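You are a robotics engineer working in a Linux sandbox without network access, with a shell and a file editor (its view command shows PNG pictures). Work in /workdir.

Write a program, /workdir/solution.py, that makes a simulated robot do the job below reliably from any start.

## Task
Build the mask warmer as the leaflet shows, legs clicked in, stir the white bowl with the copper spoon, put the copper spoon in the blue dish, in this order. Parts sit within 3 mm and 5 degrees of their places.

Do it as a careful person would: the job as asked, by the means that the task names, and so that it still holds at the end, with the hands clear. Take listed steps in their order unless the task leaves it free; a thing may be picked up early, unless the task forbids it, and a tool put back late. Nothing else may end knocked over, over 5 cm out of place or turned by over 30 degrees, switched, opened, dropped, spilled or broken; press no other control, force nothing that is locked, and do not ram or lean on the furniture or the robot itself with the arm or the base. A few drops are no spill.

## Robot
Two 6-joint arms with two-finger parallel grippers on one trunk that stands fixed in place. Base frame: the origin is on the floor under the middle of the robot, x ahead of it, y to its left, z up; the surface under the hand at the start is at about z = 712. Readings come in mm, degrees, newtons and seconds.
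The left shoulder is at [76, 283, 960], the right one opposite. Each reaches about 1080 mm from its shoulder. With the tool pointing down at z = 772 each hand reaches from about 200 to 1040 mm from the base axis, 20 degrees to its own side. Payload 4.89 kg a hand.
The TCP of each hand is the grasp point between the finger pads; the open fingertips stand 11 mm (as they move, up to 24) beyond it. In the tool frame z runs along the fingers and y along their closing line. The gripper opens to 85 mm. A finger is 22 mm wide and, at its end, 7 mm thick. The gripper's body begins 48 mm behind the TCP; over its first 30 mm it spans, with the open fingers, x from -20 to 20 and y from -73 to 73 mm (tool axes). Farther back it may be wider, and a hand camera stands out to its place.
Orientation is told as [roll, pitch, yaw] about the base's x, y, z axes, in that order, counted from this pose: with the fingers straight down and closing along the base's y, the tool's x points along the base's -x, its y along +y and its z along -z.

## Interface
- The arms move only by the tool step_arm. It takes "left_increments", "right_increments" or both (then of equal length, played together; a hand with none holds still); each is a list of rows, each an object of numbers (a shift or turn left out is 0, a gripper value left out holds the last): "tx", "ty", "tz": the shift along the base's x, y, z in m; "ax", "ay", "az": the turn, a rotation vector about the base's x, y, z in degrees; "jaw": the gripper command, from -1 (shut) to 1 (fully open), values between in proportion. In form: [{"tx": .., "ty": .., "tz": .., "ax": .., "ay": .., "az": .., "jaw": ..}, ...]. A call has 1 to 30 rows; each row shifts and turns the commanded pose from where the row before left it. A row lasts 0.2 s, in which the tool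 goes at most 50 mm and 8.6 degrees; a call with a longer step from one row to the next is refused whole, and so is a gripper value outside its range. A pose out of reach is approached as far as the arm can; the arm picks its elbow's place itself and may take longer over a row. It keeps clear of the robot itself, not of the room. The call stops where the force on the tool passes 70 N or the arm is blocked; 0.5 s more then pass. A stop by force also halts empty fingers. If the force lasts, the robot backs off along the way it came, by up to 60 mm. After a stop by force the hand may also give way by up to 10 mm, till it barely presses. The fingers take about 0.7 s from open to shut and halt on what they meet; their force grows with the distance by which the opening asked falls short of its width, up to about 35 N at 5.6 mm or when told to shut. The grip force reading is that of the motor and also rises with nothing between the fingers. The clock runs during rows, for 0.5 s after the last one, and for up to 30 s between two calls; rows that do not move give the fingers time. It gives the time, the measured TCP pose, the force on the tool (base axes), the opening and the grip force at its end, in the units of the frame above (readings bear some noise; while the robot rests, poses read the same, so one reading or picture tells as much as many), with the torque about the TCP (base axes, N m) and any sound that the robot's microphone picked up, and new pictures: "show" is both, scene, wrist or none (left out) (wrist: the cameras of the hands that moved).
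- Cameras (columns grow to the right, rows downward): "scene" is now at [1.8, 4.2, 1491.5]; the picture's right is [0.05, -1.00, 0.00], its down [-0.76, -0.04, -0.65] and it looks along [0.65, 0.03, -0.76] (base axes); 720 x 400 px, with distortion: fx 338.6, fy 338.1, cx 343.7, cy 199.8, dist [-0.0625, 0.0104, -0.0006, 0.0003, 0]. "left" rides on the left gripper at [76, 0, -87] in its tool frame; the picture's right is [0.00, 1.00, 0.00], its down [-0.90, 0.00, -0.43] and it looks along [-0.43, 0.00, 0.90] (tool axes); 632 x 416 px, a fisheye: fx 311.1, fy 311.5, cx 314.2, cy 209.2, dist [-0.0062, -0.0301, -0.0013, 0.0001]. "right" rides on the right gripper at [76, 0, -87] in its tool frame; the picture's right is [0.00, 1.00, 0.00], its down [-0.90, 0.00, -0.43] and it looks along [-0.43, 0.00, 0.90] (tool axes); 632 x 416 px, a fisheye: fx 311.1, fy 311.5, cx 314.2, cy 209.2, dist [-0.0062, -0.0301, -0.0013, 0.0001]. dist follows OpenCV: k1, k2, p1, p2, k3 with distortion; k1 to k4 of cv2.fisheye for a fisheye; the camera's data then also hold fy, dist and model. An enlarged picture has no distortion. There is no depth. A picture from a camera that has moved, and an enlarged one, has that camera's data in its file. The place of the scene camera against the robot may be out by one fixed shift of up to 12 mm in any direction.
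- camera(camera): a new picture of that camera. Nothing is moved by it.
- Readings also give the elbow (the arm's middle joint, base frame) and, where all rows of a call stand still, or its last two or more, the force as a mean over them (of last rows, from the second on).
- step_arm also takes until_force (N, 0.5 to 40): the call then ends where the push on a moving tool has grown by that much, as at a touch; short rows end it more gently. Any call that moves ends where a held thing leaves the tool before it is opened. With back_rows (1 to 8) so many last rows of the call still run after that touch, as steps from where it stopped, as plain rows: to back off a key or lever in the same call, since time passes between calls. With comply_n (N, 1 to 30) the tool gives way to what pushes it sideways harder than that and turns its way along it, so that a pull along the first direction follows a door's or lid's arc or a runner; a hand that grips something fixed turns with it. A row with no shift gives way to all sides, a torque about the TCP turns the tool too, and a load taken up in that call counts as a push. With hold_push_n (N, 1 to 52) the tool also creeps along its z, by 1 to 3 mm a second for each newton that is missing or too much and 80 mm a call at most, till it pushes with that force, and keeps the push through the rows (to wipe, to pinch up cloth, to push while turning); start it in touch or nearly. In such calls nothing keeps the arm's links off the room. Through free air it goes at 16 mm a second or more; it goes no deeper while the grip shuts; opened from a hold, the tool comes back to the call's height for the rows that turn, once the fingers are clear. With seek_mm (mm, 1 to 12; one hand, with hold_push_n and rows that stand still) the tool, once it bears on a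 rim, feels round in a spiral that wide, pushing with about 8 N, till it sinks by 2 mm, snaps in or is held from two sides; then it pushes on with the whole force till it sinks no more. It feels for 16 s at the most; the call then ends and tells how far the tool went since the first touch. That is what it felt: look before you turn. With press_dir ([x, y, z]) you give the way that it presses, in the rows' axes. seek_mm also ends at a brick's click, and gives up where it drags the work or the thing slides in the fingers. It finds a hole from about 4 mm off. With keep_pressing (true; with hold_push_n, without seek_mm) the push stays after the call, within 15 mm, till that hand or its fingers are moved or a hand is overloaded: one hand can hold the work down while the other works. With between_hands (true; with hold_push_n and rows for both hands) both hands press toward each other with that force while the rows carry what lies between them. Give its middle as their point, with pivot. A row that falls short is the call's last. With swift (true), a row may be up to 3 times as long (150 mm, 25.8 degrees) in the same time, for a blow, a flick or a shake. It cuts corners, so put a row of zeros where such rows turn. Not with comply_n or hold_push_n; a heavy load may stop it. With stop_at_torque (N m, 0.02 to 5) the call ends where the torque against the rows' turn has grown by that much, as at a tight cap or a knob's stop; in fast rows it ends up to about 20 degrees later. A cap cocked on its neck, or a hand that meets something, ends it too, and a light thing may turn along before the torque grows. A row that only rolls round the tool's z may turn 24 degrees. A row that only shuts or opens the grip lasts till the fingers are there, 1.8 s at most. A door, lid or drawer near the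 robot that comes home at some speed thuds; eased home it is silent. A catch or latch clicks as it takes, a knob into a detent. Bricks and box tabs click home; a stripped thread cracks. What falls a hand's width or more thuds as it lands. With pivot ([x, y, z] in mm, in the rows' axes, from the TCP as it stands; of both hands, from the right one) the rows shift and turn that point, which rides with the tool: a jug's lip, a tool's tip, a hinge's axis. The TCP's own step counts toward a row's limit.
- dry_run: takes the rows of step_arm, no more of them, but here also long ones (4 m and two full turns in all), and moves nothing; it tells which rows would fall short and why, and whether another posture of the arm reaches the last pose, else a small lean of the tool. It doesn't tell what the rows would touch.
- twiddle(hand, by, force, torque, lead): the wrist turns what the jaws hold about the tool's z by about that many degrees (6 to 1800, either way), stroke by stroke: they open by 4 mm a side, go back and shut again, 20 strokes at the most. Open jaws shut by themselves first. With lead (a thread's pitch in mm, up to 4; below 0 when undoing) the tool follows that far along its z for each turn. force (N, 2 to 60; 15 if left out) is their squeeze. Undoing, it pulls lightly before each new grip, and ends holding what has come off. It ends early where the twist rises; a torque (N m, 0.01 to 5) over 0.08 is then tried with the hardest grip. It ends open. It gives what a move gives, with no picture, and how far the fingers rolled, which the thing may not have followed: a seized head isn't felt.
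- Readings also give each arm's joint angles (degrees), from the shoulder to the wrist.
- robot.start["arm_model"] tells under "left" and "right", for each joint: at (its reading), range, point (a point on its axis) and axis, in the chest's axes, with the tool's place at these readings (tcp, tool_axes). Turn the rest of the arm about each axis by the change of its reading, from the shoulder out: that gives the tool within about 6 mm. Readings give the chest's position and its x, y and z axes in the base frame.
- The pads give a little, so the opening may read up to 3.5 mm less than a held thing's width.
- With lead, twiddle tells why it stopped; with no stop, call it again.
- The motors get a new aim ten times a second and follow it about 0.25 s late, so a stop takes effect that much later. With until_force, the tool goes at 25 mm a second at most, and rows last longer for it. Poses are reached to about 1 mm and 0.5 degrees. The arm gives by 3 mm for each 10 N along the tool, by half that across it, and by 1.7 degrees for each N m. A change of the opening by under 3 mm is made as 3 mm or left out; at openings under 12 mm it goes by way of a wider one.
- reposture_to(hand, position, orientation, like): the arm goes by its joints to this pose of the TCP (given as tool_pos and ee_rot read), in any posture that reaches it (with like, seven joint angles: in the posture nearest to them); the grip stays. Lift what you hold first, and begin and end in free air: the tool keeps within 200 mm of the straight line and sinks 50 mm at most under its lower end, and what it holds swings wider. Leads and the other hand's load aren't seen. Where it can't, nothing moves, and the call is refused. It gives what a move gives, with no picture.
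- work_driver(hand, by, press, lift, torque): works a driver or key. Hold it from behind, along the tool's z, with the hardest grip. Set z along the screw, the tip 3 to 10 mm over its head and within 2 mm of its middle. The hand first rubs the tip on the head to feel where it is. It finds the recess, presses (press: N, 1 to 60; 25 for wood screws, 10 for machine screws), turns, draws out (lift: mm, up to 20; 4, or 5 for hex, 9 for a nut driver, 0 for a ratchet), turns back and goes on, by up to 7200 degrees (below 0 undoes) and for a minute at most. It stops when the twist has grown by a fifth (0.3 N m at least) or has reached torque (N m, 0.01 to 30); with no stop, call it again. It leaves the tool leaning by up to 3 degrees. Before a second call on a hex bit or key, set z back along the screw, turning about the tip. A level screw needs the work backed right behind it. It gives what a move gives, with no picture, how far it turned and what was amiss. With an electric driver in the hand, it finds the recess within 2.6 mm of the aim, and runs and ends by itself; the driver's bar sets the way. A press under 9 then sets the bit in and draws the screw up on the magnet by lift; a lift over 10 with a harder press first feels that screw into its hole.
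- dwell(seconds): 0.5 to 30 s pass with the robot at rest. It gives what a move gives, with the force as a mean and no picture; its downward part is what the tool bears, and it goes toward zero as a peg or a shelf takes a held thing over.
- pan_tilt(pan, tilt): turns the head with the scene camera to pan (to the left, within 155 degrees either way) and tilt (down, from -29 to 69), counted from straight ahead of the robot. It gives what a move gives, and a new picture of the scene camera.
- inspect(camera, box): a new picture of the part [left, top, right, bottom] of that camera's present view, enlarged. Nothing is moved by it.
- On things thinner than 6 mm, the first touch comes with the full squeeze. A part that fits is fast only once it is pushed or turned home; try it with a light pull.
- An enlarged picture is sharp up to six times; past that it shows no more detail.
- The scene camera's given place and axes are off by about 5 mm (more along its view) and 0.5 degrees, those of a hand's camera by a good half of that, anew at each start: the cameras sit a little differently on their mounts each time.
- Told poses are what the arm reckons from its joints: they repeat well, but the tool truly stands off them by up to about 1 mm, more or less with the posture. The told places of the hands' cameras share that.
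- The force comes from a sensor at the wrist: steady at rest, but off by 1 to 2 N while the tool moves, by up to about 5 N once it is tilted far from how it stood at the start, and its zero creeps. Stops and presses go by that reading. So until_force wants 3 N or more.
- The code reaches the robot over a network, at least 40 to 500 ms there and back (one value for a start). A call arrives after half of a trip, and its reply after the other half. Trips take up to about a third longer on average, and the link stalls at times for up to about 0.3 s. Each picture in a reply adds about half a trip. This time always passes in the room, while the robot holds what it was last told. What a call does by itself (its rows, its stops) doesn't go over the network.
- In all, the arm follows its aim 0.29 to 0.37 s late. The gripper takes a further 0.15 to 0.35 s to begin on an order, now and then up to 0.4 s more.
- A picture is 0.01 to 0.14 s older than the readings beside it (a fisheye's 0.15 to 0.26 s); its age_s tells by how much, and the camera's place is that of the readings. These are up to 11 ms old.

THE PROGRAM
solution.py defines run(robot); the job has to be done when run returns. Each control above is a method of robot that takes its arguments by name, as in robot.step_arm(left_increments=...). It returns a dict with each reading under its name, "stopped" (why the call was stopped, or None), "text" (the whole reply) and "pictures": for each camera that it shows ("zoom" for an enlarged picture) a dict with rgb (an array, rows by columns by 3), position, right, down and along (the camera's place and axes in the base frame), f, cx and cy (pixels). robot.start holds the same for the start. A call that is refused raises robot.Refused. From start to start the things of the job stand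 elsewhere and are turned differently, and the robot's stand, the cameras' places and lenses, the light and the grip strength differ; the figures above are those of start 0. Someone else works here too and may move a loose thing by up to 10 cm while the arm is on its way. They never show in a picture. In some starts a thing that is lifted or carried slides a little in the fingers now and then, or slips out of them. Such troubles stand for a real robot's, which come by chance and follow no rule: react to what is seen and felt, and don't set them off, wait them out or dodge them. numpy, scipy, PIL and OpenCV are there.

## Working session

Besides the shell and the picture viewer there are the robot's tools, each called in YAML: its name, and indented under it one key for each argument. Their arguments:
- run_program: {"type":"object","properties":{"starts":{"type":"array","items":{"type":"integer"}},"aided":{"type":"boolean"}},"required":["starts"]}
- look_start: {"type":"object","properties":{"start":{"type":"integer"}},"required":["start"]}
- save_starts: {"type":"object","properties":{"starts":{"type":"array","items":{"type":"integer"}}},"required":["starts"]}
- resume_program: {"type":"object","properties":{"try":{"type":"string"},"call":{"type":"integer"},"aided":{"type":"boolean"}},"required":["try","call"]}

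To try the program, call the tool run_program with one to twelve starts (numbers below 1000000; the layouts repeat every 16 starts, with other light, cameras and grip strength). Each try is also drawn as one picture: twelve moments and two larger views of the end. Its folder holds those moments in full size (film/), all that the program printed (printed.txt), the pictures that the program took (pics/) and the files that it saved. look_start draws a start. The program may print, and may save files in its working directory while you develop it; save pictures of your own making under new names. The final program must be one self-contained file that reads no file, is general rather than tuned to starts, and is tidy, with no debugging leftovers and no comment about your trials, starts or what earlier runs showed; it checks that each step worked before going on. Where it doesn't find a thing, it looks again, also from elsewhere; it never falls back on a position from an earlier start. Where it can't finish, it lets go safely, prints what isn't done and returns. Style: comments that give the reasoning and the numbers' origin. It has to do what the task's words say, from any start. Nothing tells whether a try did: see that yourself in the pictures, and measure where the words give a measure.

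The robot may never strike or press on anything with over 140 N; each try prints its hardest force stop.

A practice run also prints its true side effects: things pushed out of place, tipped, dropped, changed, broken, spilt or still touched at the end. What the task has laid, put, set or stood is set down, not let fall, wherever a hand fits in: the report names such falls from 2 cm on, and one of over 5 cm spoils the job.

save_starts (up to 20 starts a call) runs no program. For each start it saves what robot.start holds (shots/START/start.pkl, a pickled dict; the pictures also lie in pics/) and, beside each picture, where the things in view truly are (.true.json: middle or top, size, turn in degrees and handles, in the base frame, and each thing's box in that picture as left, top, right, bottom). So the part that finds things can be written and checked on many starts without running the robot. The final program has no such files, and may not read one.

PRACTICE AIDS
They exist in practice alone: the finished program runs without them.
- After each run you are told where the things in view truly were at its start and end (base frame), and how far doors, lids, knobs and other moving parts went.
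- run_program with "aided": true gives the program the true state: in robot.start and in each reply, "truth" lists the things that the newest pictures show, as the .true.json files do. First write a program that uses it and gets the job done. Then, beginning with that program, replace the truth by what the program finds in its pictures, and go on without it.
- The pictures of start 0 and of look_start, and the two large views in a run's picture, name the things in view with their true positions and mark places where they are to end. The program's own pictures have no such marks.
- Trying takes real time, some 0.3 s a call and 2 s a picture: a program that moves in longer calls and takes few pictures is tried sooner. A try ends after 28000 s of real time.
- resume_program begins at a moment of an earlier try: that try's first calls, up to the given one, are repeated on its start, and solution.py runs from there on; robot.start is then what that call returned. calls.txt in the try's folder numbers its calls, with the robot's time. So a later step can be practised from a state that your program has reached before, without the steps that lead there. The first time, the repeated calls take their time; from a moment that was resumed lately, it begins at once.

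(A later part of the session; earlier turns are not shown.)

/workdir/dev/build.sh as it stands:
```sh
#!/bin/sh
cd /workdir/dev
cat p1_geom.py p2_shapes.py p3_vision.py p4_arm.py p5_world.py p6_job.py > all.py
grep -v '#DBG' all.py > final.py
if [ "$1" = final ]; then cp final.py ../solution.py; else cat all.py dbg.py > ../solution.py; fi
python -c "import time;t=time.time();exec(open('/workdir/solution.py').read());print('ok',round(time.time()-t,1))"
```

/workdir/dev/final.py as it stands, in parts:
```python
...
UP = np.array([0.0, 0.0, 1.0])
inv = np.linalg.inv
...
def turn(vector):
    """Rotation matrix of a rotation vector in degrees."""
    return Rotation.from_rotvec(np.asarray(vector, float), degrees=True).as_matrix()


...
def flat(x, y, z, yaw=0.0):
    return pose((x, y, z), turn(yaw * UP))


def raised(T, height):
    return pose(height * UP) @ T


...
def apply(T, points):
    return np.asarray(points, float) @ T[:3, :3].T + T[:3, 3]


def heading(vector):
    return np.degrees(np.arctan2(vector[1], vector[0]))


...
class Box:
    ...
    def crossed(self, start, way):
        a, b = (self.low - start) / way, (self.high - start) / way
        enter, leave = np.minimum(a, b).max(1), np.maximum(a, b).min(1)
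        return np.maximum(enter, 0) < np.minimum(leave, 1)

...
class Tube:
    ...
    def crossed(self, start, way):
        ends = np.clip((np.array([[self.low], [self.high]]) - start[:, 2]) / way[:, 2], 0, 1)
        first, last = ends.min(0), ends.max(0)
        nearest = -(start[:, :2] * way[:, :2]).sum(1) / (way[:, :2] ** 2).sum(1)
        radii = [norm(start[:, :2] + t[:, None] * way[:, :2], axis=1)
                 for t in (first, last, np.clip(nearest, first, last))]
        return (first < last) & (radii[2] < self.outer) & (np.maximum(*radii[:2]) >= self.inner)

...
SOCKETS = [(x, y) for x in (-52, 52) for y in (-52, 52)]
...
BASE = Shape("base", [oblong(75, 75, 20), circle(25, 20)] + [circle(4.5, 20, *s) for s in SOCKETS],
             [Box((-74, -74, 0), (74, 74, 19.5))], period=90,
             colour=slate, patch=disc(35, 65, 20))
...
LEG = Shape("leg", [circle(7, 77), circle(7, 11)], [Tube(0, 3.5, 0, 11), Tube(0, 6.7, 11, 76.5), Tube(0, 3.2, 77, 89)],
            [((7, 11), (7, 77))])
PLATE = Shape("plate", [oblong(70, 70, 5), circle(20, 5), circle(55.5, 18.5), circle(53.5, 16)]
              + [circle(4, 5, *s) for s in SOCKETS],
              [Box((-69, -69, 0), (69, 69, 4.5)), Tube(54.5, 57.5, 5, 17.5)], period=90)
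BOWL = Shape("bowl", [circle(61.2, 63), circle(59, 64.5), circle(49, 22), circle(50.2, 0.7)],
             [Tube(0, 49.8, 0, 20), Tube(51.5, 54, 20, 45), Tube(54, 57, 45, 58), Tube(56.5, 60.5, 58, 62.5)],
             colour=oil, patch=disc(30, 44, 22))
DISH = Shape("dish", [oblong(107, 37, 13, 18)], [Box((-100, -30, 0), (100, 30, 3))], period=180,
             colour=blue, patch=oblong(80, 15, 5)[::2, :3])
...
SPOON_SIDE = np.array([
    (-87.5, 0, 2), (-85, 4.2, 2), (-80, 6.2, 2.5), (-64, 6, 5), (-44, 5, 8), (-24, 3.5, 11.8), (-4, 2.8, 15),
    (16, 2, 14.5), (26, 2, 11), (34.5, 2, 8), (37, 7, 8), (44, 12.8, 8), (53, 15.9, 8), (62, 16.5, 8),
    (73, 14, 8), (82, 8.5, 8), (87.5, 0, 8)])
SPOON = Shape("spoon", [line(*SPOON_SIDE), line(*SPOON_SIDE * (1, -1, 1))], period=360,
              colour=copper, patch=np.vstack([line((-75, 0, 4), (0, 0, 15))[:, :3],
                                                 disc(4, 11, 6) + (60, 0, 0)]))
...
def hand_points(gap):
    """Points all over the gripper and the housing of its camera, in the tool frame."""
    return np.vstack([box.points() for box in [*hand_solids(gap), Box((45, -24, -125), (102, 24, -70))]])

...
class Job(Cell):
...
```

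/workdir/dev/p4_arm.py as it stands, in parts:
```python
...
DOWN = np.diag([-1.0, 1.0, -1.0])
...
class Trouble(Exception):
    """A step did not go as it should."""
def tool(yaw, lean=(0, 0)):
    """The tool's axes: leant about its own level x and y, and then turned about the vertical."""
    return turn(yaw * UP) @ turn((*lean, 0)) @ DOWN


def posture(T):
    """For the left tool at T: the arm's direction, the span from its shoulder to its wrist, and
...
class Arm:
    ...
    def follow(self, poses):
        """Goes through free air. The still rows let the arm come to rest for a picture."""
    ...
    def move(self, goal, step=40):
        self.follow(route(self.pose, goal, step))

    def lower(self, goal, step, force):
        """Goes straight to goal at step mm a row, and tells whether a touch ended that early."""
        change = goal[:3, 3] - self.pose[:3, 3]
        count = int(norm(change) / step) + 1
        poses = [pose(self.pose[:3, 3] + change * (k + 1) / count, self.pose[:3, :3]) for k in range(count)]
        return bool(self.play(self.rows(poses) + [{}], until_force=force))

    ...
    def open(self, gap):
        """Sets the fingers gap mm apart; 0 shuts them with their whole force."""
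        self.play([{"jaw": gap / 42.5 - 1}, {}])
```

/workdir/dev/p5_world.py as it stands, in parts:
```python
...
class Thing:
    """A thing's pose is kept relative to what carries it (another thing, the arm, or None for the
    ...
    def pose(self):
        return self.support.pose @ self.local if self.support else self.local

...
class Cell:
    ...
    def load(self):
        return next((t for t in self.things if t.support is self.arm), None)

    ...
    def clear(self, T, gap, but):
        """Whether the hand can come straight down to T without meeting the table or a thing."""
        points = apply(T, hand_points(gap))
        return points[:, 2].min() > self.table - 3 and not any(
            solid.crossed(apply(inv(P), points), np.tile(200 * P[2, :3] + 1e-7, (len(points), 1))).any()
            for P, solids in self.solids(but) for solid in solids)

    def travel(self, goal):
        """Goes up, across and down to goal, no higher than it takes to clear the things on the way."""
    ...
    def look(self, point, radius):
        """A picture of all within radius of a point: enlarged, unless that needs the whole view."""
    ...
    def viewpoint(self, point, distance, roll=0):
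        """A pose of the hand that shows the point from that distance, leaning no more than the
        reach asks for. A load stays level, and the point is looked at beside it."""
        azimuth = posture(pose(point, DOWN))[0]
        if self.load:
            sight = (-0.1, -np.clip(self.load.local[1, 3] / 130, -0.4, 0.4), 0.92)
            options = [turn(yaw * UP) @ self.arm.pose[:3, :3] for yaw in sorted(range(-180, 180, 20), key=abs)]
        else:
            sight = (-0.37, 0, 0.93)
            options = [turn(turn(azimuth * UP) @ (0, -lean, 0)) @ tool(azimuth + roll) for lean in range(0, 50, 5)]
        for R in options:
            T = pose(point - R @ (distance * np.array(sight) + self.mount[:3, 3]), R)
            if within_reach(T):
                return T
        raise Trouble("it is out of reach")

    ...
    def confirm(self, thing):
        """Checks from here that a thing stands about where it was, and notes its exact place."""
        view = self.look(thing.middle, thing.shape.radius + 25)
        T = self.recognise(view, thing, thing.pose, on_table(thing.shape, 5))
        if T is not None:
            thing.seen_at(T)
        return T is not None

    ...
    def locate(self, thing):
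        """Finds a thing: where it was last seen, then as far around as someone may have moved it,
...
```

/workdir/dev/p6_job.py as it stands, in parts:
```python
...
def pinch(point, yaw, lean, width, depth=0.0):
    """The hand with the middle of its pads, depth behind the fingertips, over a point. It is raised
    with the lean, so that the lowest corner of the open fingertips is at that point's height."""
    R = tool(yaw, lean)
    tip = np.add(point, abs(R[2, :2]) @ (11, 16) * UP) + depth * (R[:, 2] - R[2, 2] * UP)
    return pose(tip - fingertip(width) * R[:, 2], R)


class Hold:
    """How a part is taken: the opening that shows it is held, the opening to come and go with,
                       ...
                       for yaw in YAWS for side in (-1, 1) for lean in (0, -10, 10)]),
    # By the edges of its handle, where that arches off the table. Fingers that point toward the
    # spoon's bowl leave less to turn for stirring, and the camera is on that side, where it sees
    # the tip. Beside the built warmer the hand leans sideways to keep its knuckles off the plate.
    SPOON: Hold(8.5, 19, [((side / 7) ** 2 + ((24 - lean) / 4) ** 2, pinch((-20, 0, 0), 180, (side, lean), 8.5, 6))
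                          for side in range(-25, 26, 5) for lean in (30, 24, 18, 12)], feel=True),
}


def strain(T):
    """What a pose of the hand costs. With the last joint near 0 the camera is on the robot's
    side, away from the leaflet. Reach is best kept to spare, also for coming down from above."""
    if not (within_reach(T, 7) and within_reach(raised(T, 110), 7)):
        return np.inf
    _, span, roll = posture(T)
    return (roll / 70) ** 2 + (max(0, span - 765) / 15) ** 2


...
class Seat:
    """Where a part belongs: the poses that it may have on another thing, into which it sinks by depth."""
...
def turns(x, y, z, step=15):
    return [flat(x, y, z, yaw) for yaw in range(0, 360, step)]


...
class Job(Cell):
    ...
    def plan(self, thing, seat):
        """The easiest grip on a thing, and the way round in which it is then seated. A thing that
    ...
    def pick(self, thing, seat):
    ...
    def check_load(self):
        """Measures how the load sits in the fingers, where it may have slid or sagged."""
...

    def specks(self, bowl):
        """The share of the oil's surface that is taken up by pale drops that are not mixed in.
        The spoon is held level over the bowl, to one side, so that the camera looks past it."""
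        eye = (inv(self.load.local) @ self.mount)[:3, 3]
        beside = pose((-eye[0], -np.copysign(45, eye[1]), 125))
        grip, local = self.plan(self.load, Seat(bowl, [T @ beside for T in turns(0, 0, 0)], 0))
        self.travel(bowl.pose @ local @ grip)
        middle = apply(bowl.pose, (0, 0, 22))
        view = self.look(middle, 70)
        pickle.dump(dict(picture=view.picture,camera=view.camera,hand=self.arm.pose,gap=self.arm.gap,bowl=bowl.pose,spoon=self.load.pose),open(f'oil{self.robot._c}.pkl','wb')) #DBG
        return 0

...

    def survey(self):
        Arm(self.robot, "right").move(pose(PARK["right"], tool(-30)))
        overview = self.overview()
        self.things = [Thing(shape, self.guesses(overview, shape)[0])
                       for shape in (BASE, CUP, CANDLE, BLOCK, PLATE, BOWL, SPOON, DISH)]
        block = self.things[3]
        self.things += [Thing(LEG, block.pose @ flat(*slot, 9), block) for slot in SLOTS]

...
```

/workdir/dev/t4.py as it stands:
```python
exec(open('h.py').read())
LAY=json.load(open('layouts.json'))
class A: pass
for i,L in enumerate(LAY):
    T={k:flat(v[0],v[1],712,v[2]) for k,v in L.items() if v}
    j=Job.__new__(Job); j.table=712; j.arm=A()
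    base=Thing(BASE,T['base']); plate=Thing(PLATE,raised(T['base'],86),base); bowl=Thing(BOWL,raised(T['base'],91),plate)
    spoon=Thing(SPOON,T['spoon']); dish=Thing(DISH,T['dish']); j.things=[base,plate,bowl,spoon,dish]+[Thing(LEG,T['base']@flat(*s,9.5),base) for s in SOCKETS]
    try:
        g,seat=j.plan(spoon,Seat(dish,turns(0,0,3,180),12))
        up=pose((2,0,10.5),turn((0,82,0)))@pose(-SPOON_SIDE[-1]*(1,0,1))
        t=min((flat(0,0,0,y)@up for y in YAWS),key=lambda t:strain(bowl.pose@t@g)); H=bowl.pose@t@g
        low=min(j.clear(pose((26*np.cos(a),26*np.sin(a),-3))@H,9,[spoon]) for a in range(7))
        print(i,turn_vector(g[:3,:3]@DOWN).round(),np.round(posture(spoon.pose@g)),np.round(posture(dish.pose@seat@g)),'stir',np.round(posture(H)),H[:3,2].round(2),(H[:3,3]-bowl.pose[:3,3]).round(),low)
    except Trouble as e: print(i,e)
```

```bash
cd /workdir/dev; python - <<'E'
s=open('p6_job.py').read()
a=s.index('    # By the edges of its handle'); b=s.index('}\n\n\ndef strain')
s=s[:a]+'''    # By the edges of its handle, where that arches off the table. Fingers that point toward the
    # spoon's bowl leave less to turn for stirring, and the camera is best on that side, where it
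    # sees the tip. Beside the built warmer the hand leans sideways to keep its knuckles off the plate.
    SPOON: Hold(8.5, 19, [(cost + (side / 7) ** 2 + ((24 - lean) / 6) ** 2,
                           pinch((-20, 0, 0), yaw, (side, way * lean), 8.5, 6))
                          for cost, yaw, way in ((0, 180, 1), (6, 0, -1))
                          for side in range(-30, 31, 5) for lean in (24, 18, 12)], feel=True),
'''+s[b:]
a=s.index('    def specks(self'); b=s.index('    def survey(self')
s=s[:a]+'''    def over_oil(self, bowl):
        """Measures the bowl and the spoon with the camera looking straight down, past the spoon."""
        for _ in range(3):
            R = tool(posture(bowl.pose @ pose(R=DOWN))[0], (0, 25))
            self.travel(pose(bowl.pose[:3, 3] + 320 * UP + R @ ((0, 50, 0) - self.mount[:3, 3]), R))
            if self.confirm(bowl):
                return self.check_load()
            self.locate(bowl)
        raise Trouble("the bowl was not seen from above")

    def specks(self, bowl):
        """The share of the oil's surface that is taken up by pale drops that are not mixed in."""
        middle = apply(bowl.pose, (0, 0, 22))
        view = self.look(middle, 70)
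        pickle.dump(dict(picture=view.picture,camera=view.camera,hand=self.arm.pose,gap=self.arm.gap,bowl=bowl.pose,spoon=self.load.pose),open(f'oil{self.robot._c}.pkl','wb')) #DBG
        return 0

    def stir(self, spoon, bowl, rest):
        arm = self.arm
        if not self.load:
            self.locate(rest.support)
            self.pick(spoon, rest)
        self.over_oil(bowl)
        self.specks(bowl) #DBG
        # Nearly upright, all of the spoon goes round the bowl's middle. Its tip is 4 mm over the
        # bowl's floor, which is 6.5 mm thick, so that it doesn't drag and turn in the fingers.
        upright = pose((2, 0, 10.5), turn((0, 82, 0))) @ pose(-SPOON_SIDE[-1] * (1, 0, 1))
        grip, local = self.plan(spoon, Seat(bowl, [T @ upright for T in turns(0, 0, 0)], 0))
        middle = bowl.pose @ local @ grip
        self.travel(raised(middle, 75))
        if arm.lower(middle, 4, 4):
            raise Trouble("the spoon did not get down into the bowl")
        # The bowl's floor is 47 mm in radius and the spoon 33 mm wide, which leaves 4 mm to the wall.
        rounds = np.arange(1, 20 * 12 + 1) / 12
        radii = 26 * np.clip(2 * np.minimum(rounds, 20 - rounds), 0, 1)
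        arm.follow([pose(r * np.array([np.cos(a), np.sin(a), 0])) @ middle for r, a in zip(radii, 2 * np.pi * rounds)])
        arm.move(raised(middle, 75), 12)
        self.over_oil(bowl)
        if self.specks(bowl) > 0.01:
            raise Trouble("the oil is not mixed yet")

'''+s[b:]
open('p6_job.py','w').write(s)
s=open('p5_world.py').read()
s=s.replace('''            options = [turn(yaw * UP) @ self.arm.pose[:3, :3] for yaw in sorted(range(-180, 180, 20), key=abs)]
''','''            level = turn(heading(self.load.pose[:, 0]) * UP) @ self.load.local[:3, :3].T
            options = [turn(yaw * UP) @ level for yaw in sorted(range(-180, 180, 20), key=abs)]
''')
open('p5_world.py','w').write(s)
E
python t4.py; python - <<'E'
exec(open('/workdir/dev/h.py').read())
R=tool(0,(0,25)); print(R@np.array([-.43,0,.9]), R@np.array([76,0,-87]))
E
```

```text
0 [-19.  -8. 179.] [-23. 582. -95.] [-43. 774.   3.] stir [-22. 550.   2.] [ 0.88 -0.33 -0.34] [ -5.   3. 123.] True
1 [-28.   0. 178.] [ -17.  576. -119.] [-41. 779.   0.] stir [-20. 566.   2.] [ 0.87 -0.23 -0.44] [ -4.   1. 125.] True
2 [-28.   0. 178.] [-37. 589. -55.] [-55. 776.  14.] stir [-32. 527.   1.] [ 0.78 -0.45 -0.44] [ -4.   2. 125.] True
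3 [  0. -24.   0.] [-27. 589.  61.] [-47. 607.  12.] stir [ -9. 738.  78.] [-0.22 -0.82 -0.53] [  1.   4. 127.] True
4 [-37.   0. 176.] [ -1. 520.  59.] [-44. 765.   2.] stir [-22. 509.   4.] [ 0.82 -0.22 -0.53] [ -4.   1. 127.] True
5 there is no room to handle the spoon
6 [-37.   0. 176.] [ -32.  487. -108.] [-53. 756.   9.] stir [-26. 481.  -2.] [ 0.73 -0.42 -0.53] [ -4.   2. 127.] True
7 [-19.  16. 178.] [ -21.  481. -102.] [-52. 643.  19.] stir [-26. 493.  -0.] [ 0.89 -0.31 -0.34] [ -7.   1. 124.] True
8 [  0. -24.   0.] [-25. 485.  64.] [-44. 621.  -7.] stir [ -8. 767.  52.] [-0.42 -0.73 -0.53] [  2.   4. 127.] True
9 [-37.   0. 176.] [-38. 512. -77.] [-55. 728.  15.] stir [-31. 479.   1.] [ 0.73 -0.42 -0.53] [ -4.   2. 127.] True
10 [  0. -24.   0.] [-39. 573.  80.] [-57. 620.  14.] stir [-18. 741.  68.] [-0.42 -0.73 -0.53] [  2.   4. 127.] True
11 [-28.   0. 178.] [-21. 586.  56.] [-45. 755.   2.] stir [-24. 556.   4.] [ 0.87 -0.23 -0.44] [ -4.   1. 125.] True
12 [-37.   0. 176.] [  3. 546.  65.] [-41. 708.  -5.] stir [-17. 519.   1.] [ 0.82 -0.22 -0.53] [ -4.   1. 127.] True
13 [-19.  -8. 179.] [-15. 662.  10.] [-48. 796.  -4.] stir [-22. 583.  -3.] [ 0.77 -0.54 -0.34] [ -4.   4. 123.] True
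14 [  0. -24.   0.] [-28. 604.  73.] [-45. 602.   3.] stir [ -9. 738.  78.] [-0.22 -0.82 -0.53] [  1.   4. 127.] True
15 [-37.   0. 176.] [ -8. 550.  54.] [-50. 748.  -4.] stir [-21. 487.  -5.] [ 0.73 -0.42 -0.53] [ -4.   2. 127.] True
[ 0.01  0.   -1.  ] [-32.11   0.   110.97]
```

```bash
cd /workdir/dev; cat > t6.py <<'E'
exec(open('h.py').read())
LAY=json.load(open('layouts.json'))
class A: pass
for i in (5,):
    L=LAY[i]; print(i,L)
    T={k:flat(v[0],v[1],712,v[2]) for k,v in L.items() if v}
    j=Job.__new__(Job); j.table=712; j.arm=A()
    base=Thing(BASE,T['base']); plate=Thing(PLATE,raised(T['base'],86),base); bowl=Thing(BOWL,raised(T['base'],91),plate)
    spoon=Thing(SPOON,T['spoon']); dish=Thing(DISH,T['dish']); j.things=[base,plate,bowl,spoon,dish]+[Thing(LEG,T['base']@flat(*s,9.5),base) for s in SOCKETS]
    for yaw,way in ((180,1),(0,-1)):
      for lean in (24,12):
        for side in (-30,-25,-20,20,25,30):
            g=pinch((-20,0,0),yaw,(side,way*lean),8.5,6); H=spoon.pose@g
            pts=apply(H,hand_points(19)); hit=[]
            for t in j.things:
                if t is spoon: continue
                P_=t.pose
                for so in t.shape.solids:
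                    c=so.crossed(apply(inv(P_),pts),np.tile(200*P_[2,:3]+1e-7,(len(pts),1)))
                    if c.any(): hit.append((t.shape.name,hand_points(19)[c].mean(0).round()))
            print('  ',yaw,lean,side,round(pts[:,2].min()-712,1),np.round(posture(H))[1:],[np.round(posture(dish.pose@s@g))[1:] for s in turns(0,0,3,180)],hit[:2])
E
python t6.py | sed 's/array//g' | cut -c1-190
```

```text
5 {'base': [626.0, -4.0, -135.0], 'cup': [396.0, -48.0, 104.0], 'candle': [502.0, 161.0, 141.0], 'plate': [808.0, 85.0, -137.0], 'bowl': [537.0, -183.0, 62.0], 'spoon': [557.0, 87.0, 44.0], 
   180 24 -30 -4.1 [610. -94.] [([ 592., -158.]), ([721.,  -5.])] [('base', ([-19.,  58., -27.])), ('plate', ([  1.,  42., -60.]))]
   180 24 -25 -3.9 [586. -96.] [([ 580., -160.]), ([726.,  -2.])] [('plate', ([  1.,  45., -59.])), ('plate', ([ -1.,  46., -64.]))]
   180 24 -20 -3.7 [562. -98.] [([ 568., -161.]), ([732.,   0.])] [('plate', ([ -0.,  48., -58.])), ('plate', ([  7.,  47., -62.]))]
   180 24 20 -3.7 [ 395. -110.] [([ 496., -169.]), ([796.,  19.])] [('plate', ([ -3.,  69., -35.]))]
   180 24 25 -3.9 [ 380. -111.] [([ 492., -170.]), ([805.,  22.])] []
   180 24 30 -4.1 [ 369. -112.] [([ 489., -170.]), ([815.,  25.])] []
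   180 12 -30 -3.8 [ 615. -101.] [([ 631., -156.]), ([664.,  -1.])] [('base', ([-21.,  69., -32.])), ('plate', ([ -1.,  41., -61.]))]
   180 12 -25 -3.7 [ 591. -102.] [([ 619., -158.]), ([669.,   1.])] [('plate', ([ -2.,  44., -59.])), ('plate', ([ -3.,  39., -65.]))]
   180 12 -20 -3.4 [ 567. -104.] [([ 608., -160.]), ([675.,   3.])] [('plate', ([ -2.,  47., -57.])), ('plate', ([  2.,  42., -61.]))]
   180 12 20 -3.4 [ 391. -112.] [([ 534., -171.]), ([743.,  20.])] [('plate', ([ -4.,  69., -35.]))]
   180 12 25 -3.7 [ 374. -113.] [([ 529., -172.]), ([753.,  22.])] []
   180 12 30 -3.8 [ 361. -113.] [([ 524., -174.]), ([763.,  25.])] []
   0 24 -30 -4.1 [369.  68.] [([489.,  10.]), ([ 815., -155.])] []
   0 24 -25 -3.9 [380.  69.] [([492.,  10.]), ([ 805., -158.])] []
   0 24 -20 -3.7 [395.  70.] [([496.,  11.]), ([ 796., -161.])] [('plate', ([  3., -69., -35.]))]
   0 24 20 -3.7 [562.  82.] [([568.,  19.]), ([ 732., -180.])] [('plate', ([  0., -48., -58.])), ('plate', ([ -7., -47., -62.]))]
   0 24 25 -3.9 [586.  84.] [([580.,  20.]), ([726., 178.])] [('plate', ([ -1., -45., -59.])), ('plate', ([  1., -46., -64.]))]
   0 24 30 -4.1 [610.  86.] [([592.,  22.]), ([721., 175.])] [('base', ([ 19., -58., -27.])), ('plate', ([ -1., -42., -60.]))]
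   0 12 -30 -3.8 [361.  67.] [([524.,   6.]), ([ 763., -155.])] []
   0 12 -25 -3.7 [374.  67.] [([529.,   8.]), ([ 753., -158.])] []
   0 12 -20 -3.4 [391.  68.] [([534.,   9.]), ([ 743., -160.])] [('plate', ([  4., -69., -35.]))]
   0 12 20 -3.4 [567.  76.] [([608.,  20.]), ([ 675., -177.])] [('plate', ([  3., -47., -57.])), ('plate', ([ -2., -42., -61.]))]
   0 12 25 -3.7 [591.  78.] [([619.,  22.]), ([ 669., -179.])] [('plate', ([  2., -44., -59.])), ('plate', ([ 11., -42., -63.]))]
   0 12 30 -3.8 [615.  79.] [([631.,  24.]), ([664., 179.])] [('base', ([ 21., -69., -32.])), ('plate', ([  3., -41., -61.]))]
```

```bash
cd /workdir/dev; python - <<'E'
s=open('p6_job.py').read()
s=s.replace("SPOON: Hold(8.5, 19,","SPOON: Hold(7.5, 18,").replace("pinch((-20, 0, 0), yaw, (side, way * lean), 8.5, 6))","pinch((-12, 0, 0), yaw, (side, way * lean), 7.5, 6))")
s=s.replace("for side in range(-30, 31, 5)","for side in range(-25, 26, 5)")
open('p6_job.py','w').write(s)
s=open('p5_world.py').read()
s=s.replace("> self.table - 3 and","> self.table - 5 and")
open('p5_world.py','w').write(s)
E
sed -i 's/turn_vector(g\[:3,:3\]@DOWN).round()/g[:3,2].round(2),g[0,0].round()/' t4.py; python t4.py; ./build.sh
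```

```text
0 [ 0.21 -0.   -0.98] 1.0 [-23. 558. -97.] [-44. 771.   5.] stir [-24. 558.   3.] [ 0.91 -0.24 -0.34] [ -5.   1. 115.] True
1 [ 0.31 -0.   -0.95] 1.0 [ -16.  578. -120.] [-41. 771.   0.] stir [-20. 565.   2.] [ 0.87 -0.23 -0.44] [ -5.   1. 117.] True
2 [ 0.31 -0.   -0.95] 1.0 [-36. 583. -55.] [-55. 768.  14.] stir [-32. 526.   1.] [ 0.78 -0.45 -0.44] [ -5.   3. 117.] True
3 [ 0.41  0.   -0.91] -1.0 [-26. 591.  61.] [-47. 615.  12.] stir [ -9. 736.  78.] [-0.22 -0.82 -0.53] [  1.   5. 119.] True
4 [ 0.41 -0.   -0.91] 1.0 [ -2. 518.  60.] [-44. 757.   2.] stir [-22. 507.   4.] [ 0.82 -0.22 -0.53] [ -5.   1. 119.] True
5 [ 0.3  -0.42 -0.86] 1.0 [ -25.  377. -113.] [-59. 772.  22.] stir [-30. 435.  -3.] [ 0.87 -0.28 -0.42] [-12.   2. 118.] True
6 [ 0.41 -0.   -0.91] 1.0 [ -32.  487. -109.] [-53. 749.   9.] stir [-26. 480.  -2.] [ 0.73 -0.42 -0.53] [ -5.   3. 119.] True
7 [ 0.4  -0.17 -0.9 ] 1.0 [ -25.  487. -100.] [-51. 689.  18.] stir [-26. 493.  -0.] [ 0.81 -0.27 -0.53] [ -8.   1. 119.] True
8 [ 0.41  0.   -0.91] -1.0 [-24. 487.  63.] [-44. 629.  -7.] stir [ -7. 766.  52.] [-0.42 -0.73 -0.53] [  3.   5. 119.] True
9 [ 0.41 -0.   -0.91] 1.0 [-37. 508. -78.] [-55. 721.  16.] stir [-31. 478.   1.] [ 0.73 -0.42 -0.53] [ -5.   3. 119.] True
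10 [ 0.41  0.   -0.91] -1.0 [-39. 572.  79.] [-56. 628.  14.] stir [-18. 740.  68.] [-0.42 -0.73 -0.53] [  3.   5. 119.] True
11 [ 0.41 -0.   -0.91] 1.0 [-20. 594.  54.] [-45. 776.   2.] stir [-24. 557.   5.] [ 0.82 -0.22 -0.53] [ -5.   1. 119.] True
12 [ 0.41 -0.   -0.91] 1.0 [  3. 545.  66.] [-41. 700.  -5.] stir [-17. 518.   1.] [ 0.82 -0.22 -0.53] [ -5.   1. 119.] True
13 [ 0.21 -0.   -0.98] 1.0 [-17. 663.  12.] [-49. 790.  -3.] stir [-25. 586.  -2.] [ 0.81 -0.47 -0.34] [ -5.   3. 115.] True
14 [ 0.41  0.   -0.91] -1.0 [-28. 604.  72.] [-45. 609.   3.] stir [ -9. 736.  78.] [-0.22 -0.82 -0.53] [  1.   5. 119.] True
15 [ 0.41 -0.   -0.91] 1.0 [ -9. 547.  54.] [-50. 740.  -4.] stir [-21. 485.  -5.] [ 0.73 -0.42 -0.53] [ -5.   3. 119.] True
ok 0.2
```

run_program:
  starts: [32,37,40]

```text
start 32: the program ran to its end; ended at 422 s after 231 calls; force stops 0; side effects: warm spoon is still touched; picture: runs/034_start32/film.png
truly, at the start (base frame, mm): red candle cup middle [580.0, -33.0, 727.0], turned 127.0 degrees; beeswax candle middle [462.0, -5.0, 732.0], turned 83.0 degrees; warming plate middle [963.0, 150.0, 721.0], turned 45.0 degrees; white bowl middle [645.0, -150.0, 744.0], turned -42.0 degrees; brass leg middle [901.0, 318.0, 765.0], turned -69.0 degrees; brass leg middle [854.0, 300.0, 765.0], turned -69.0 degrees; brass leg middle [808.0, 282.0, 765.0], turned -69.0 degrees; brass leg middle [761.0, 263.0, 765.0], turned -69.0 degrees; copper spoon middle [648.0, 102.0, 720.0], turned 61.0 degrees; blue dish top [536.0, -241.0, 715.0], turned -39.0 degrees; blue dish middle [536.0, -241.0, 719.0], turned -39.0 degrees; wrapped shea bar middle [446.0, -333.0, 722.0], turned -127.0 degrees; flat oil bottle middle [512.0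, -389.0, 721.0], turned -55.0 degrees; leg block middle [831.0, 291.0, 722.0], turned -159.0 degrees; honey tin middle [383.0, -276.0, 722.0], turned -135.0 degrees; warmer base middle [768.0, -4.0, 722.0], turned -135.0 degrees
truly, at the end (base frame, mm): red candle cup middle [766.0, -3.0, 734.0], turned 141.0 degrees; beeswax candle middle [767.0, -3.0, 743.0], turned 98.0 degrees; warming plate middle [767.0, -3.0, 807.0], turned -45.0 degrees; white bowl middle [766.0, -4.0, 835.0], turned -28.0 degrees; brass leg middle [693.0, -3.0, 766.0], turned -106.0 degrees; brass leg middle [767.0, 70.0, 766.0], turned -91.0 degrees; brass leg middle [766.0, -77.0, 766.0], turned -106.0 degrees; copper spoon middle [748.0, 65.0, 982.0], turned 130.0 degrees; blue dish top [536.0, -241.0, 715.0], turned -39.0 degrees; warmer base middle [767.0, -4.0, 722.0], turned -135.0 degrees; leg block middle [831.0, 292.0, 722.0], turned -159.0 degrees; leaflet middle [995.0, -173.0, 845.0], turned -120.0 degrees; pink gift box left side middle [338.0, -605.0, 713.0], turned to 0.0 degrees (shut 90.0, open 0.0); pink gift box left back ear middle [271.0, -672.0, 713.0], turned to 0.0 degrees (shut 90.0, open 0.0)
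truly, parts that move: pink gift box left side turns from 90 (shut) to 0 (open) degrees: 0 at the start, 0 to 0 on the way, 0 at the end; pink gift box left back ear turns from 90 (shut) to 0 (open) degrees: 0 at the start, 0 to 0 on the way, 0 at the end; pink gift box inner wall turns from 90 (shut) to 0 (open) degrees: 0 at the start, 0 to 0 on the way, 0 at the end; pink gift box wall top turns from 90 (shut) to 0 (open) degrees: -0 at the start, -0 to -0 on the way, -0 at the end
cpu 22 ['[420s c229] the arm fell short of its aim', '[422s c231] the arm fell short of its aim'] | <run_path>.Trouble: the arm fell short of its aim

start 37: the program ran to its end; ended at 463 s after 244 calls; force stops 0; side effects: none; picture: runs/034_start37/film.png
truly, at the start (base frame, mm): red candle cup middle [396.0, -48.0, 727.0], turned 104.0 degrees; beeswax candle middle [502.0, 161.0, 732.0], turned 141.0 degrees; warming plate middle [808.0, 85.0, 721.0], turned -137.0 degrees; white bowl middle [537.0, -183.0, 744.0], turned 62.0 degrees; brass leg middle [781.0, 356.0, 765.0], turned -25.0 degrees; brass leg middle [760.0, 311.0, 765.0], turned -25.0 degrees; brass leg middle [739.0, 265.0, 765.0], turned -25.0 degrees; brass leg middle [718.0, 220.0, 765.0], turned -25.0 degrees; copper spoon middle [557.0, 87.0, 720.0], turned 44.0 degrees; blue dish top [386.0, -249.0, 715.0], turned -41.0 degrees; leaflet middle [857.0, -153.0, 845.0], turned -136.0 degrees; leg block middle [749.0, 288.0, 722.0], turned -115.0 degrees; warmer base middle [626.0, -4.0, 722.0], turned -135.0 degrees; blue dish middle [386.0, -249.0, 719.0], turned -41.0 degrees; flat oil bottle middle [371.0, -389.0, 721.0], turned -55.0 degrees; purple nozzle middle [923.0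, 378.0, 736.0], turned -45.0 degrees
truly, at the end (base frame, mm): red candle cup middle [625.0, -5.0, 734.0], turned 119.0 degrees; beeswax candle middle [626.0, -6.0, 743.0], turned 125.0 degrees; warming plate middle [626.0, -5.0, 807.0], turned -135.0 degrees; white bowl middle [626.0, -6.0, 835.0], turned 76.0 degrees; brass leg middle [552.0, -5.0, 766.0], turned -57.0 degrees; brass leg middle [625.0, 69.0, 766.0], turned -30.0 degrees; brass leg middle [626.0, -78.0, 766.0], turned -46.0 degrees; copper spoon middle [554.0, 90.0, 720.0], turned 58.0 degrees; blue dish top [386.0, -249.0, 715.0], turned -41.0 degrees; warmer base middle [626.0, -4.0, 722.0], turned -135.0 degrees; second window handle middle [661.0, -652.0, 1077.0], turned to 0.0 degrees (shut 0.0, open 90.0); leg block middle [749.0, 288.0, 722.0], turned -115.0 degrees; second window sash middle [522.0, -898.0, 1390.0], turned to 0.0 degrees (shut 0.0, open 80.0); leaflet middle [857.0, -153.0, 845.0], turned -136.0 degrees; blue dish middle [386.0, -249.0, 719.0], turned -41.0 degrees; pink gift box left front ear middle [266.0, -536.0, 713.0], turned to -0.0 degrees (shut 90.0, open 0.0)
truly, parts that move: second window handle turns from 0 (shut) to 90 (open) degrees: 0 at the start, 0 to 0 on the way, 0 at the end; second window sash turns from 0 (shut) to 80 (open) degrees: 0 at the start, 0 to 0 on the way, 0 at the end; pink gift box left front ear turns from 90 (shut) to 0 (open) degrees: -0 at the start, -0 to -0 on the way, -0 at the end; pink gift box inner wall turns from 90 (shut) to 0 (open) degrees: 0 at the start, 0 to 0 on the way, 0 at the end; pink gift box wall top turns from 90 (shut) to 0 (open) degrees: -0 at the start, -0 to -0 on the way, -0 at the end
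cpu 31 ['[409s c222] the fingers did not shut on the spoon', '[426s c229] there is no room to handle the spoon', '[442s c236] there is no room to handle the spoon', '[458s c243] there is no room to handle the spoon', '[463s c244] gave up'] | <run_path>.Trouble: gave up

start 40: the program ran to its end; ended at 441 s after 231 calls; force stops 0; side effects: warm spoon is still touched; picture: runs/034_start40/film.png
truly, at the start (base frame, mm): red candle cup middle [549.0, -94.0, 727.0], turned 27.0 degrees; beeswax candle middle [464.0, -51.0, 732.0], turned 40.0 degrees; warming plate middle [997.0, 149.0, 721.0], turned 74.0 degrees; white bowl middle [685.0, -172.0, 744.0], turned 158.0 degrees; brass leg middle [921.0, 298.0, 765.0], turned -38.0 degrees; brass leg middle [891.0, 258.0, 765.0], turned -38.0 degrees; brass leg middle [860.0, 219.0, 765.0], turned -38.0 degrees; brass leg middle [829.0, 179.0, 765.0], turned -38.0 degrees; copper spoon middle [627.0, 135.0, 720.0], turned 41.0 degrees; blue dish top [553.0, -272.0, 715.0], turned -52.0 degrees; second window handle middle [803.0, -652.0, 1077.0], turned to 0.0 degrees (shut 0.0, open 90.0); blue dish middle [553.0, -272.0, 719.0], turned -52.0 degrees; flat oil bottle middle [512.0, -389.0, 721.0], turned -55.0 degrees; leaflet middle [968.0, -198.0, 845.0], turned -134.0 degrees; wrapped shea bar middle [446.0, -333.0, 722.0], turned -127.0 degrees
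truly, at the end (base frame, mm): red candle cup middle [764.0, -6.0, 734.0], turned 41.0 degrees; beeswax candle middle [764.0, -6.0, 743.0], turned 55.0 degrees; warming plate middle [765.0, -5.0, 807.0], turned 44.0 degrees; white bowl middle [764.0, -6.0, 835.0], turned 173.0 degrees; brass leg middle [691.0, -4.0, 766.0], turned -63.0 degrees; brass leg middle [766.0, 68.0, 766.0], turned -47.0 degrees; brass leg middle [763.0, -80.0, 766.0], turned -80.0 degrees; brass leg middle [838.0, -7.0, 766.0], turned -46.0 degrees; copper spoon middle [774.0, 47.0, 986.0], turned -11.0 degrees; blue dish top [553.0, -272.0, 715.0], turned -52.0 degrees; warmer base middle [765.0, -6.0, 722.0], turned -136.0 degrees; leg block middle [875.0, 238.0, 722.0], turned -128.0 degrees; leaflet middle [968.0, -198.0, 845.0], turned -134.0 degrees; pink gift box left side middle [338.0, -605.0, 713.0], turned to 0.0 degrees (shut 90.0, open 0.0); pink gift box left back ear middle [271.0, -672.0, 713.0], turned to 0.0 degrees (shut 90.0, open 0.0)
truly, parts that move: second window handle turns from 0 (shut) to 90 (open) degrees: 0 at the start, 0 to 0 on the way, 0 at the end; pink gift box left side turns from 90 (shut) to 0 (open) degrees: 0 at the start, 0 to 0 on the way, 0 at the end; pink gift box left back ear turns from 90 (shut) to 0 (open) degrees: 0 at the start, 0 to 0 on the way, 0 at the end; pink gift box inner wall turns from 90 (shut) to 0 (open) degrees: 0 at the start, 0 to 0 on the way, 0 at the end; pink gift box wall top turns from 90 (shut) to 0 (open) degrees: -0 at the start, -0 to -0 on the way, -0 at the end
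cpu 23 ['[439s c229] the arm fell short of its aim', '[441s c231] the arm fell short of its aim'] | <run_path>.Trouble: the arm fell short of its aim
```

```bash
cd /workdir/runs; for s in 32 40 37; do echo == $s; grep -n "" 034_start$s/log.txt | sed -n '/plan (.spoon/,$p' | cut -c1-330 | grep -v "^[0-9]*:  File\|~~~" | head -22; done
```

```text
== 32
144:[390s c215] plan ('spoon', 'pick', array([-22., 558., -97.]), 'lean', 12, 'place', array([-44., 770.,   5.]))
145:[402s c219] #63 confirm spoon ok (648.1,102.3,710.9 y60.9 t0.0) d=[-0.7 -0.3  0. ] r=[0. 0. 0.] ag=0.77/132 col=0.92
146:[405s c221] lower (False, array([-0.3,  0.3,  0.7]), [0.8, -0.1, -0.5], '')
147:[407s c222] lower (True, array([-0.1,  0.2,  4.4]), [1.2, 0.1, 0.4], '')
148:[407s c223] #64 confirm spoon ok (648.0,102.4,710.9 y60.9 t0.0) d=[-0.1  0.   0. ] r=[ 0.  0. -0.] ag=0.72/116 col=0.90
149:[409s c224]     [640.3, 88.7, 737.2] w 8.4 g 34.9 F [1.2, -0.1, -0.2] []
150:[411s c226] #65 check_load spoon ok (646.2,101.7,741.7 y60.6 t4.4) d=[-0.1  0.1  0. ] r=[ 0.4  0.5 -0. ] ag=0.84/87 col=0.92
151:   in hand spoon [-1.3 -1.   1. ] [3.3 2.7 0.9] w 8.4
152:[420s c229] TROUBLE the arm fell short of its aim
153:[420s c229] ease_off ([761.6, 49.2, 983.1], [1.1, -0.6, -0.5])
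154:[422s c231] TROUBLE the arm fell short of its aim
155:he above exception, another exception occurred:
156:
157:Traceback (most recent call last):
159:    try: _run(_Robot(robot))
162:    Job(robot).work()
165:    self.attempt(self.stir, spoon, bowl, rest)
168:    self.recover()
171:    self.arm.move(raised(self.arm.pose, 30), 10)
174:    self.follow(route(self.pose, goal, step))
177:    raise Trouble("the arm fell short of its aim")
178:<run_path>.Trouble: the arm fell short of its aim
== 40
147:[413s c217] plan ('spoon', 'pick', array([-24., 488.,  63.]), 'lean', 24, 'place', array([-45., 630.,  -6.]))
148:[421s c220] #63 confirm spoon ok (628.0,134.9,712.6 y41.2 t0.0) d=[-0.1  0.7  0. ] r=[0. 0. 0.] ag=0.89/110 col=0.92
149:[425s c222] lower (False, array([ 0.5,  0.2, -0.5]), [0.3, 0.6, 1.1], '')
150:[427s c223] lower (True, array([-0.4,  0.2,  3.9]), [0.0, 0.7, 1.9], '')
151:[427s c224] #64 confirm spoon ok (628.9,135.9,712.6 y40.8 t0.0) d=[0.9 1.  0. ] r=[ 0.   0.  -0.3] ag=0.74/108 col=0.96
152:[429s c225]     [613.0, 122.4, 739.2] w 8.5 g 40.7 F [0.0, 0.8, 2.0] []
153:[432s c227] #65 check_load spoon ok (626.4,136.3,744.0 y41.6 t6.9) d=[-0.3 -0.3  0.1] r=[-0.3  0.2 -0. ] ag=0.88/89 col=0.98
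154:   in hand spoon [-2.1 -0.4  1.3] [-6.4  1.5  2.1] w 8.5
155:[439s c229] TROUBLE the arm fell short of its aim
156:[439s c229] ease_off ([773.3, 46.5, 999.1], [-0.4, 0.4, 1.5])
157:[441s c231] TROUBLE the arm fell short of its aim
158:he above exception, another exception occurred:
159:
160:Traceback (most recent call last):
162:    try: _run(_Robot(robot))
165:    Job(robot).work()
168:    self.attempt(self.stir, spoon, bowl, rest)
171:    self.recover()
174:    self.arm.move(raised(self.arm.pose, 30), 10)
177:    self.follow(route(self.pose, goal, step))
180:    raise Trouble("the arm fell short of its aim")
181:<run_path>.Trouble: the arm fell short of its aim
== 37
143:[387s c212] plan ('spoon', 'pick', array([ -26.,  379., -112.]), 'lean', 31, 'place', array([-59., 773.,  22.]))
144:[400s c216] #63 confirm spoon ok (557.4,86.7,711.6 y44.4 t0.0) d=[-0.5  0.4  0. ] r=[ 0.   0.  -0.1] ag=0.68/85 col=0.78
145:[404s c218] lower (False, array([0.1, 0.3, 0. ]), [-1.3, -0.3, 0.0], '')
146:[406s c219] lower (True, array([0.1, 0.2, 3.5]), [-1.4, -0.4, 0.7], '')
147:[406s c220] #64 confirm spoon ok (557.7,87.1,711.6 y43.9 t0.0) d=[0.3 0.4 0. ] r=[ 0.   0.  -0.5] ag=0.52/122 col=0.86
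148:[407s c221]     [539.7, 80.0, 742.2] w 3.1 g 16.8 F [-1.3, -0.6, 0.9] []
149:[409s c222] TROUBLE the fingers did not shut on the spoon
150:[409s c222] ease_off ([539.7, 80.0, 742.2], [-1.3, -0.3, -0.2])
151:[420s c226] #65 spot dish ok (385.9,-250.1,711.6 y138.9 t0.0) d=[-0.2 -0.2  0. ] r=[ 0.   0.  -0.8] ag=0.78/176 col=0.89
152:[426s c229] #66 spot spoon ok (554.8,89.7,711.6 y57.8 t0.0) d=[1.4 1.2 0. ] r=[0.  0.  1.4] ag=0.83/132 col=0.90
153:[426s c229] TROUBLE there is no room to handle the spoon
154:[426s c229] ease_off ([529.7, 97.2, 899.3], [-0.3, -1.2, -0.1])
155:[436s c233] #67 spot dish ok (386.0,-249.9,711.6 y139.0 t0.0) d=[ 0.1 -1.2  0. ] r=[ 0.   0.  -0.8] ag=0.74/176 col=0.89
156:[442s c236] #68 spot spoon ok (555.5,89.2,711.6 y58.4 t0.0) d=[0.7 0.9 0. ] r=[0.  0.  0.1] ag=0.68/132 col=0.84
157:[442s c236] TROUBLE there is no room to handle the spoon
158:[442s c236] ease_off ([526.4, 100.9, 898.9], [-0.2, -0.9, -0.2])
159:[452s c240] #69 spot dish ok (386.0,-250.0,711.6 y139.0 t0.0) d=[ 1.4 -1.6  0. ] r=[ 0.   0.  -0.7] ag=0.72/176 col=0.89
160:[458s c243] #70 spot spoon ok (554.7,89.0,711.6 y57.6 t0.0) d=[2.1 1.3 0. ] r=[0.  0.  1.3] ag=0.82/132 col=0.88
161:[458s c243] TROUBLE there is no room to handle the spoon
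162:[458s c243] ease_off ([527.5, 100.4, 900.0], [-0.4, -0.7, -0.2])
163:[463s c244] TROUBLE gave up
164:Traceback (most recent call last):
```

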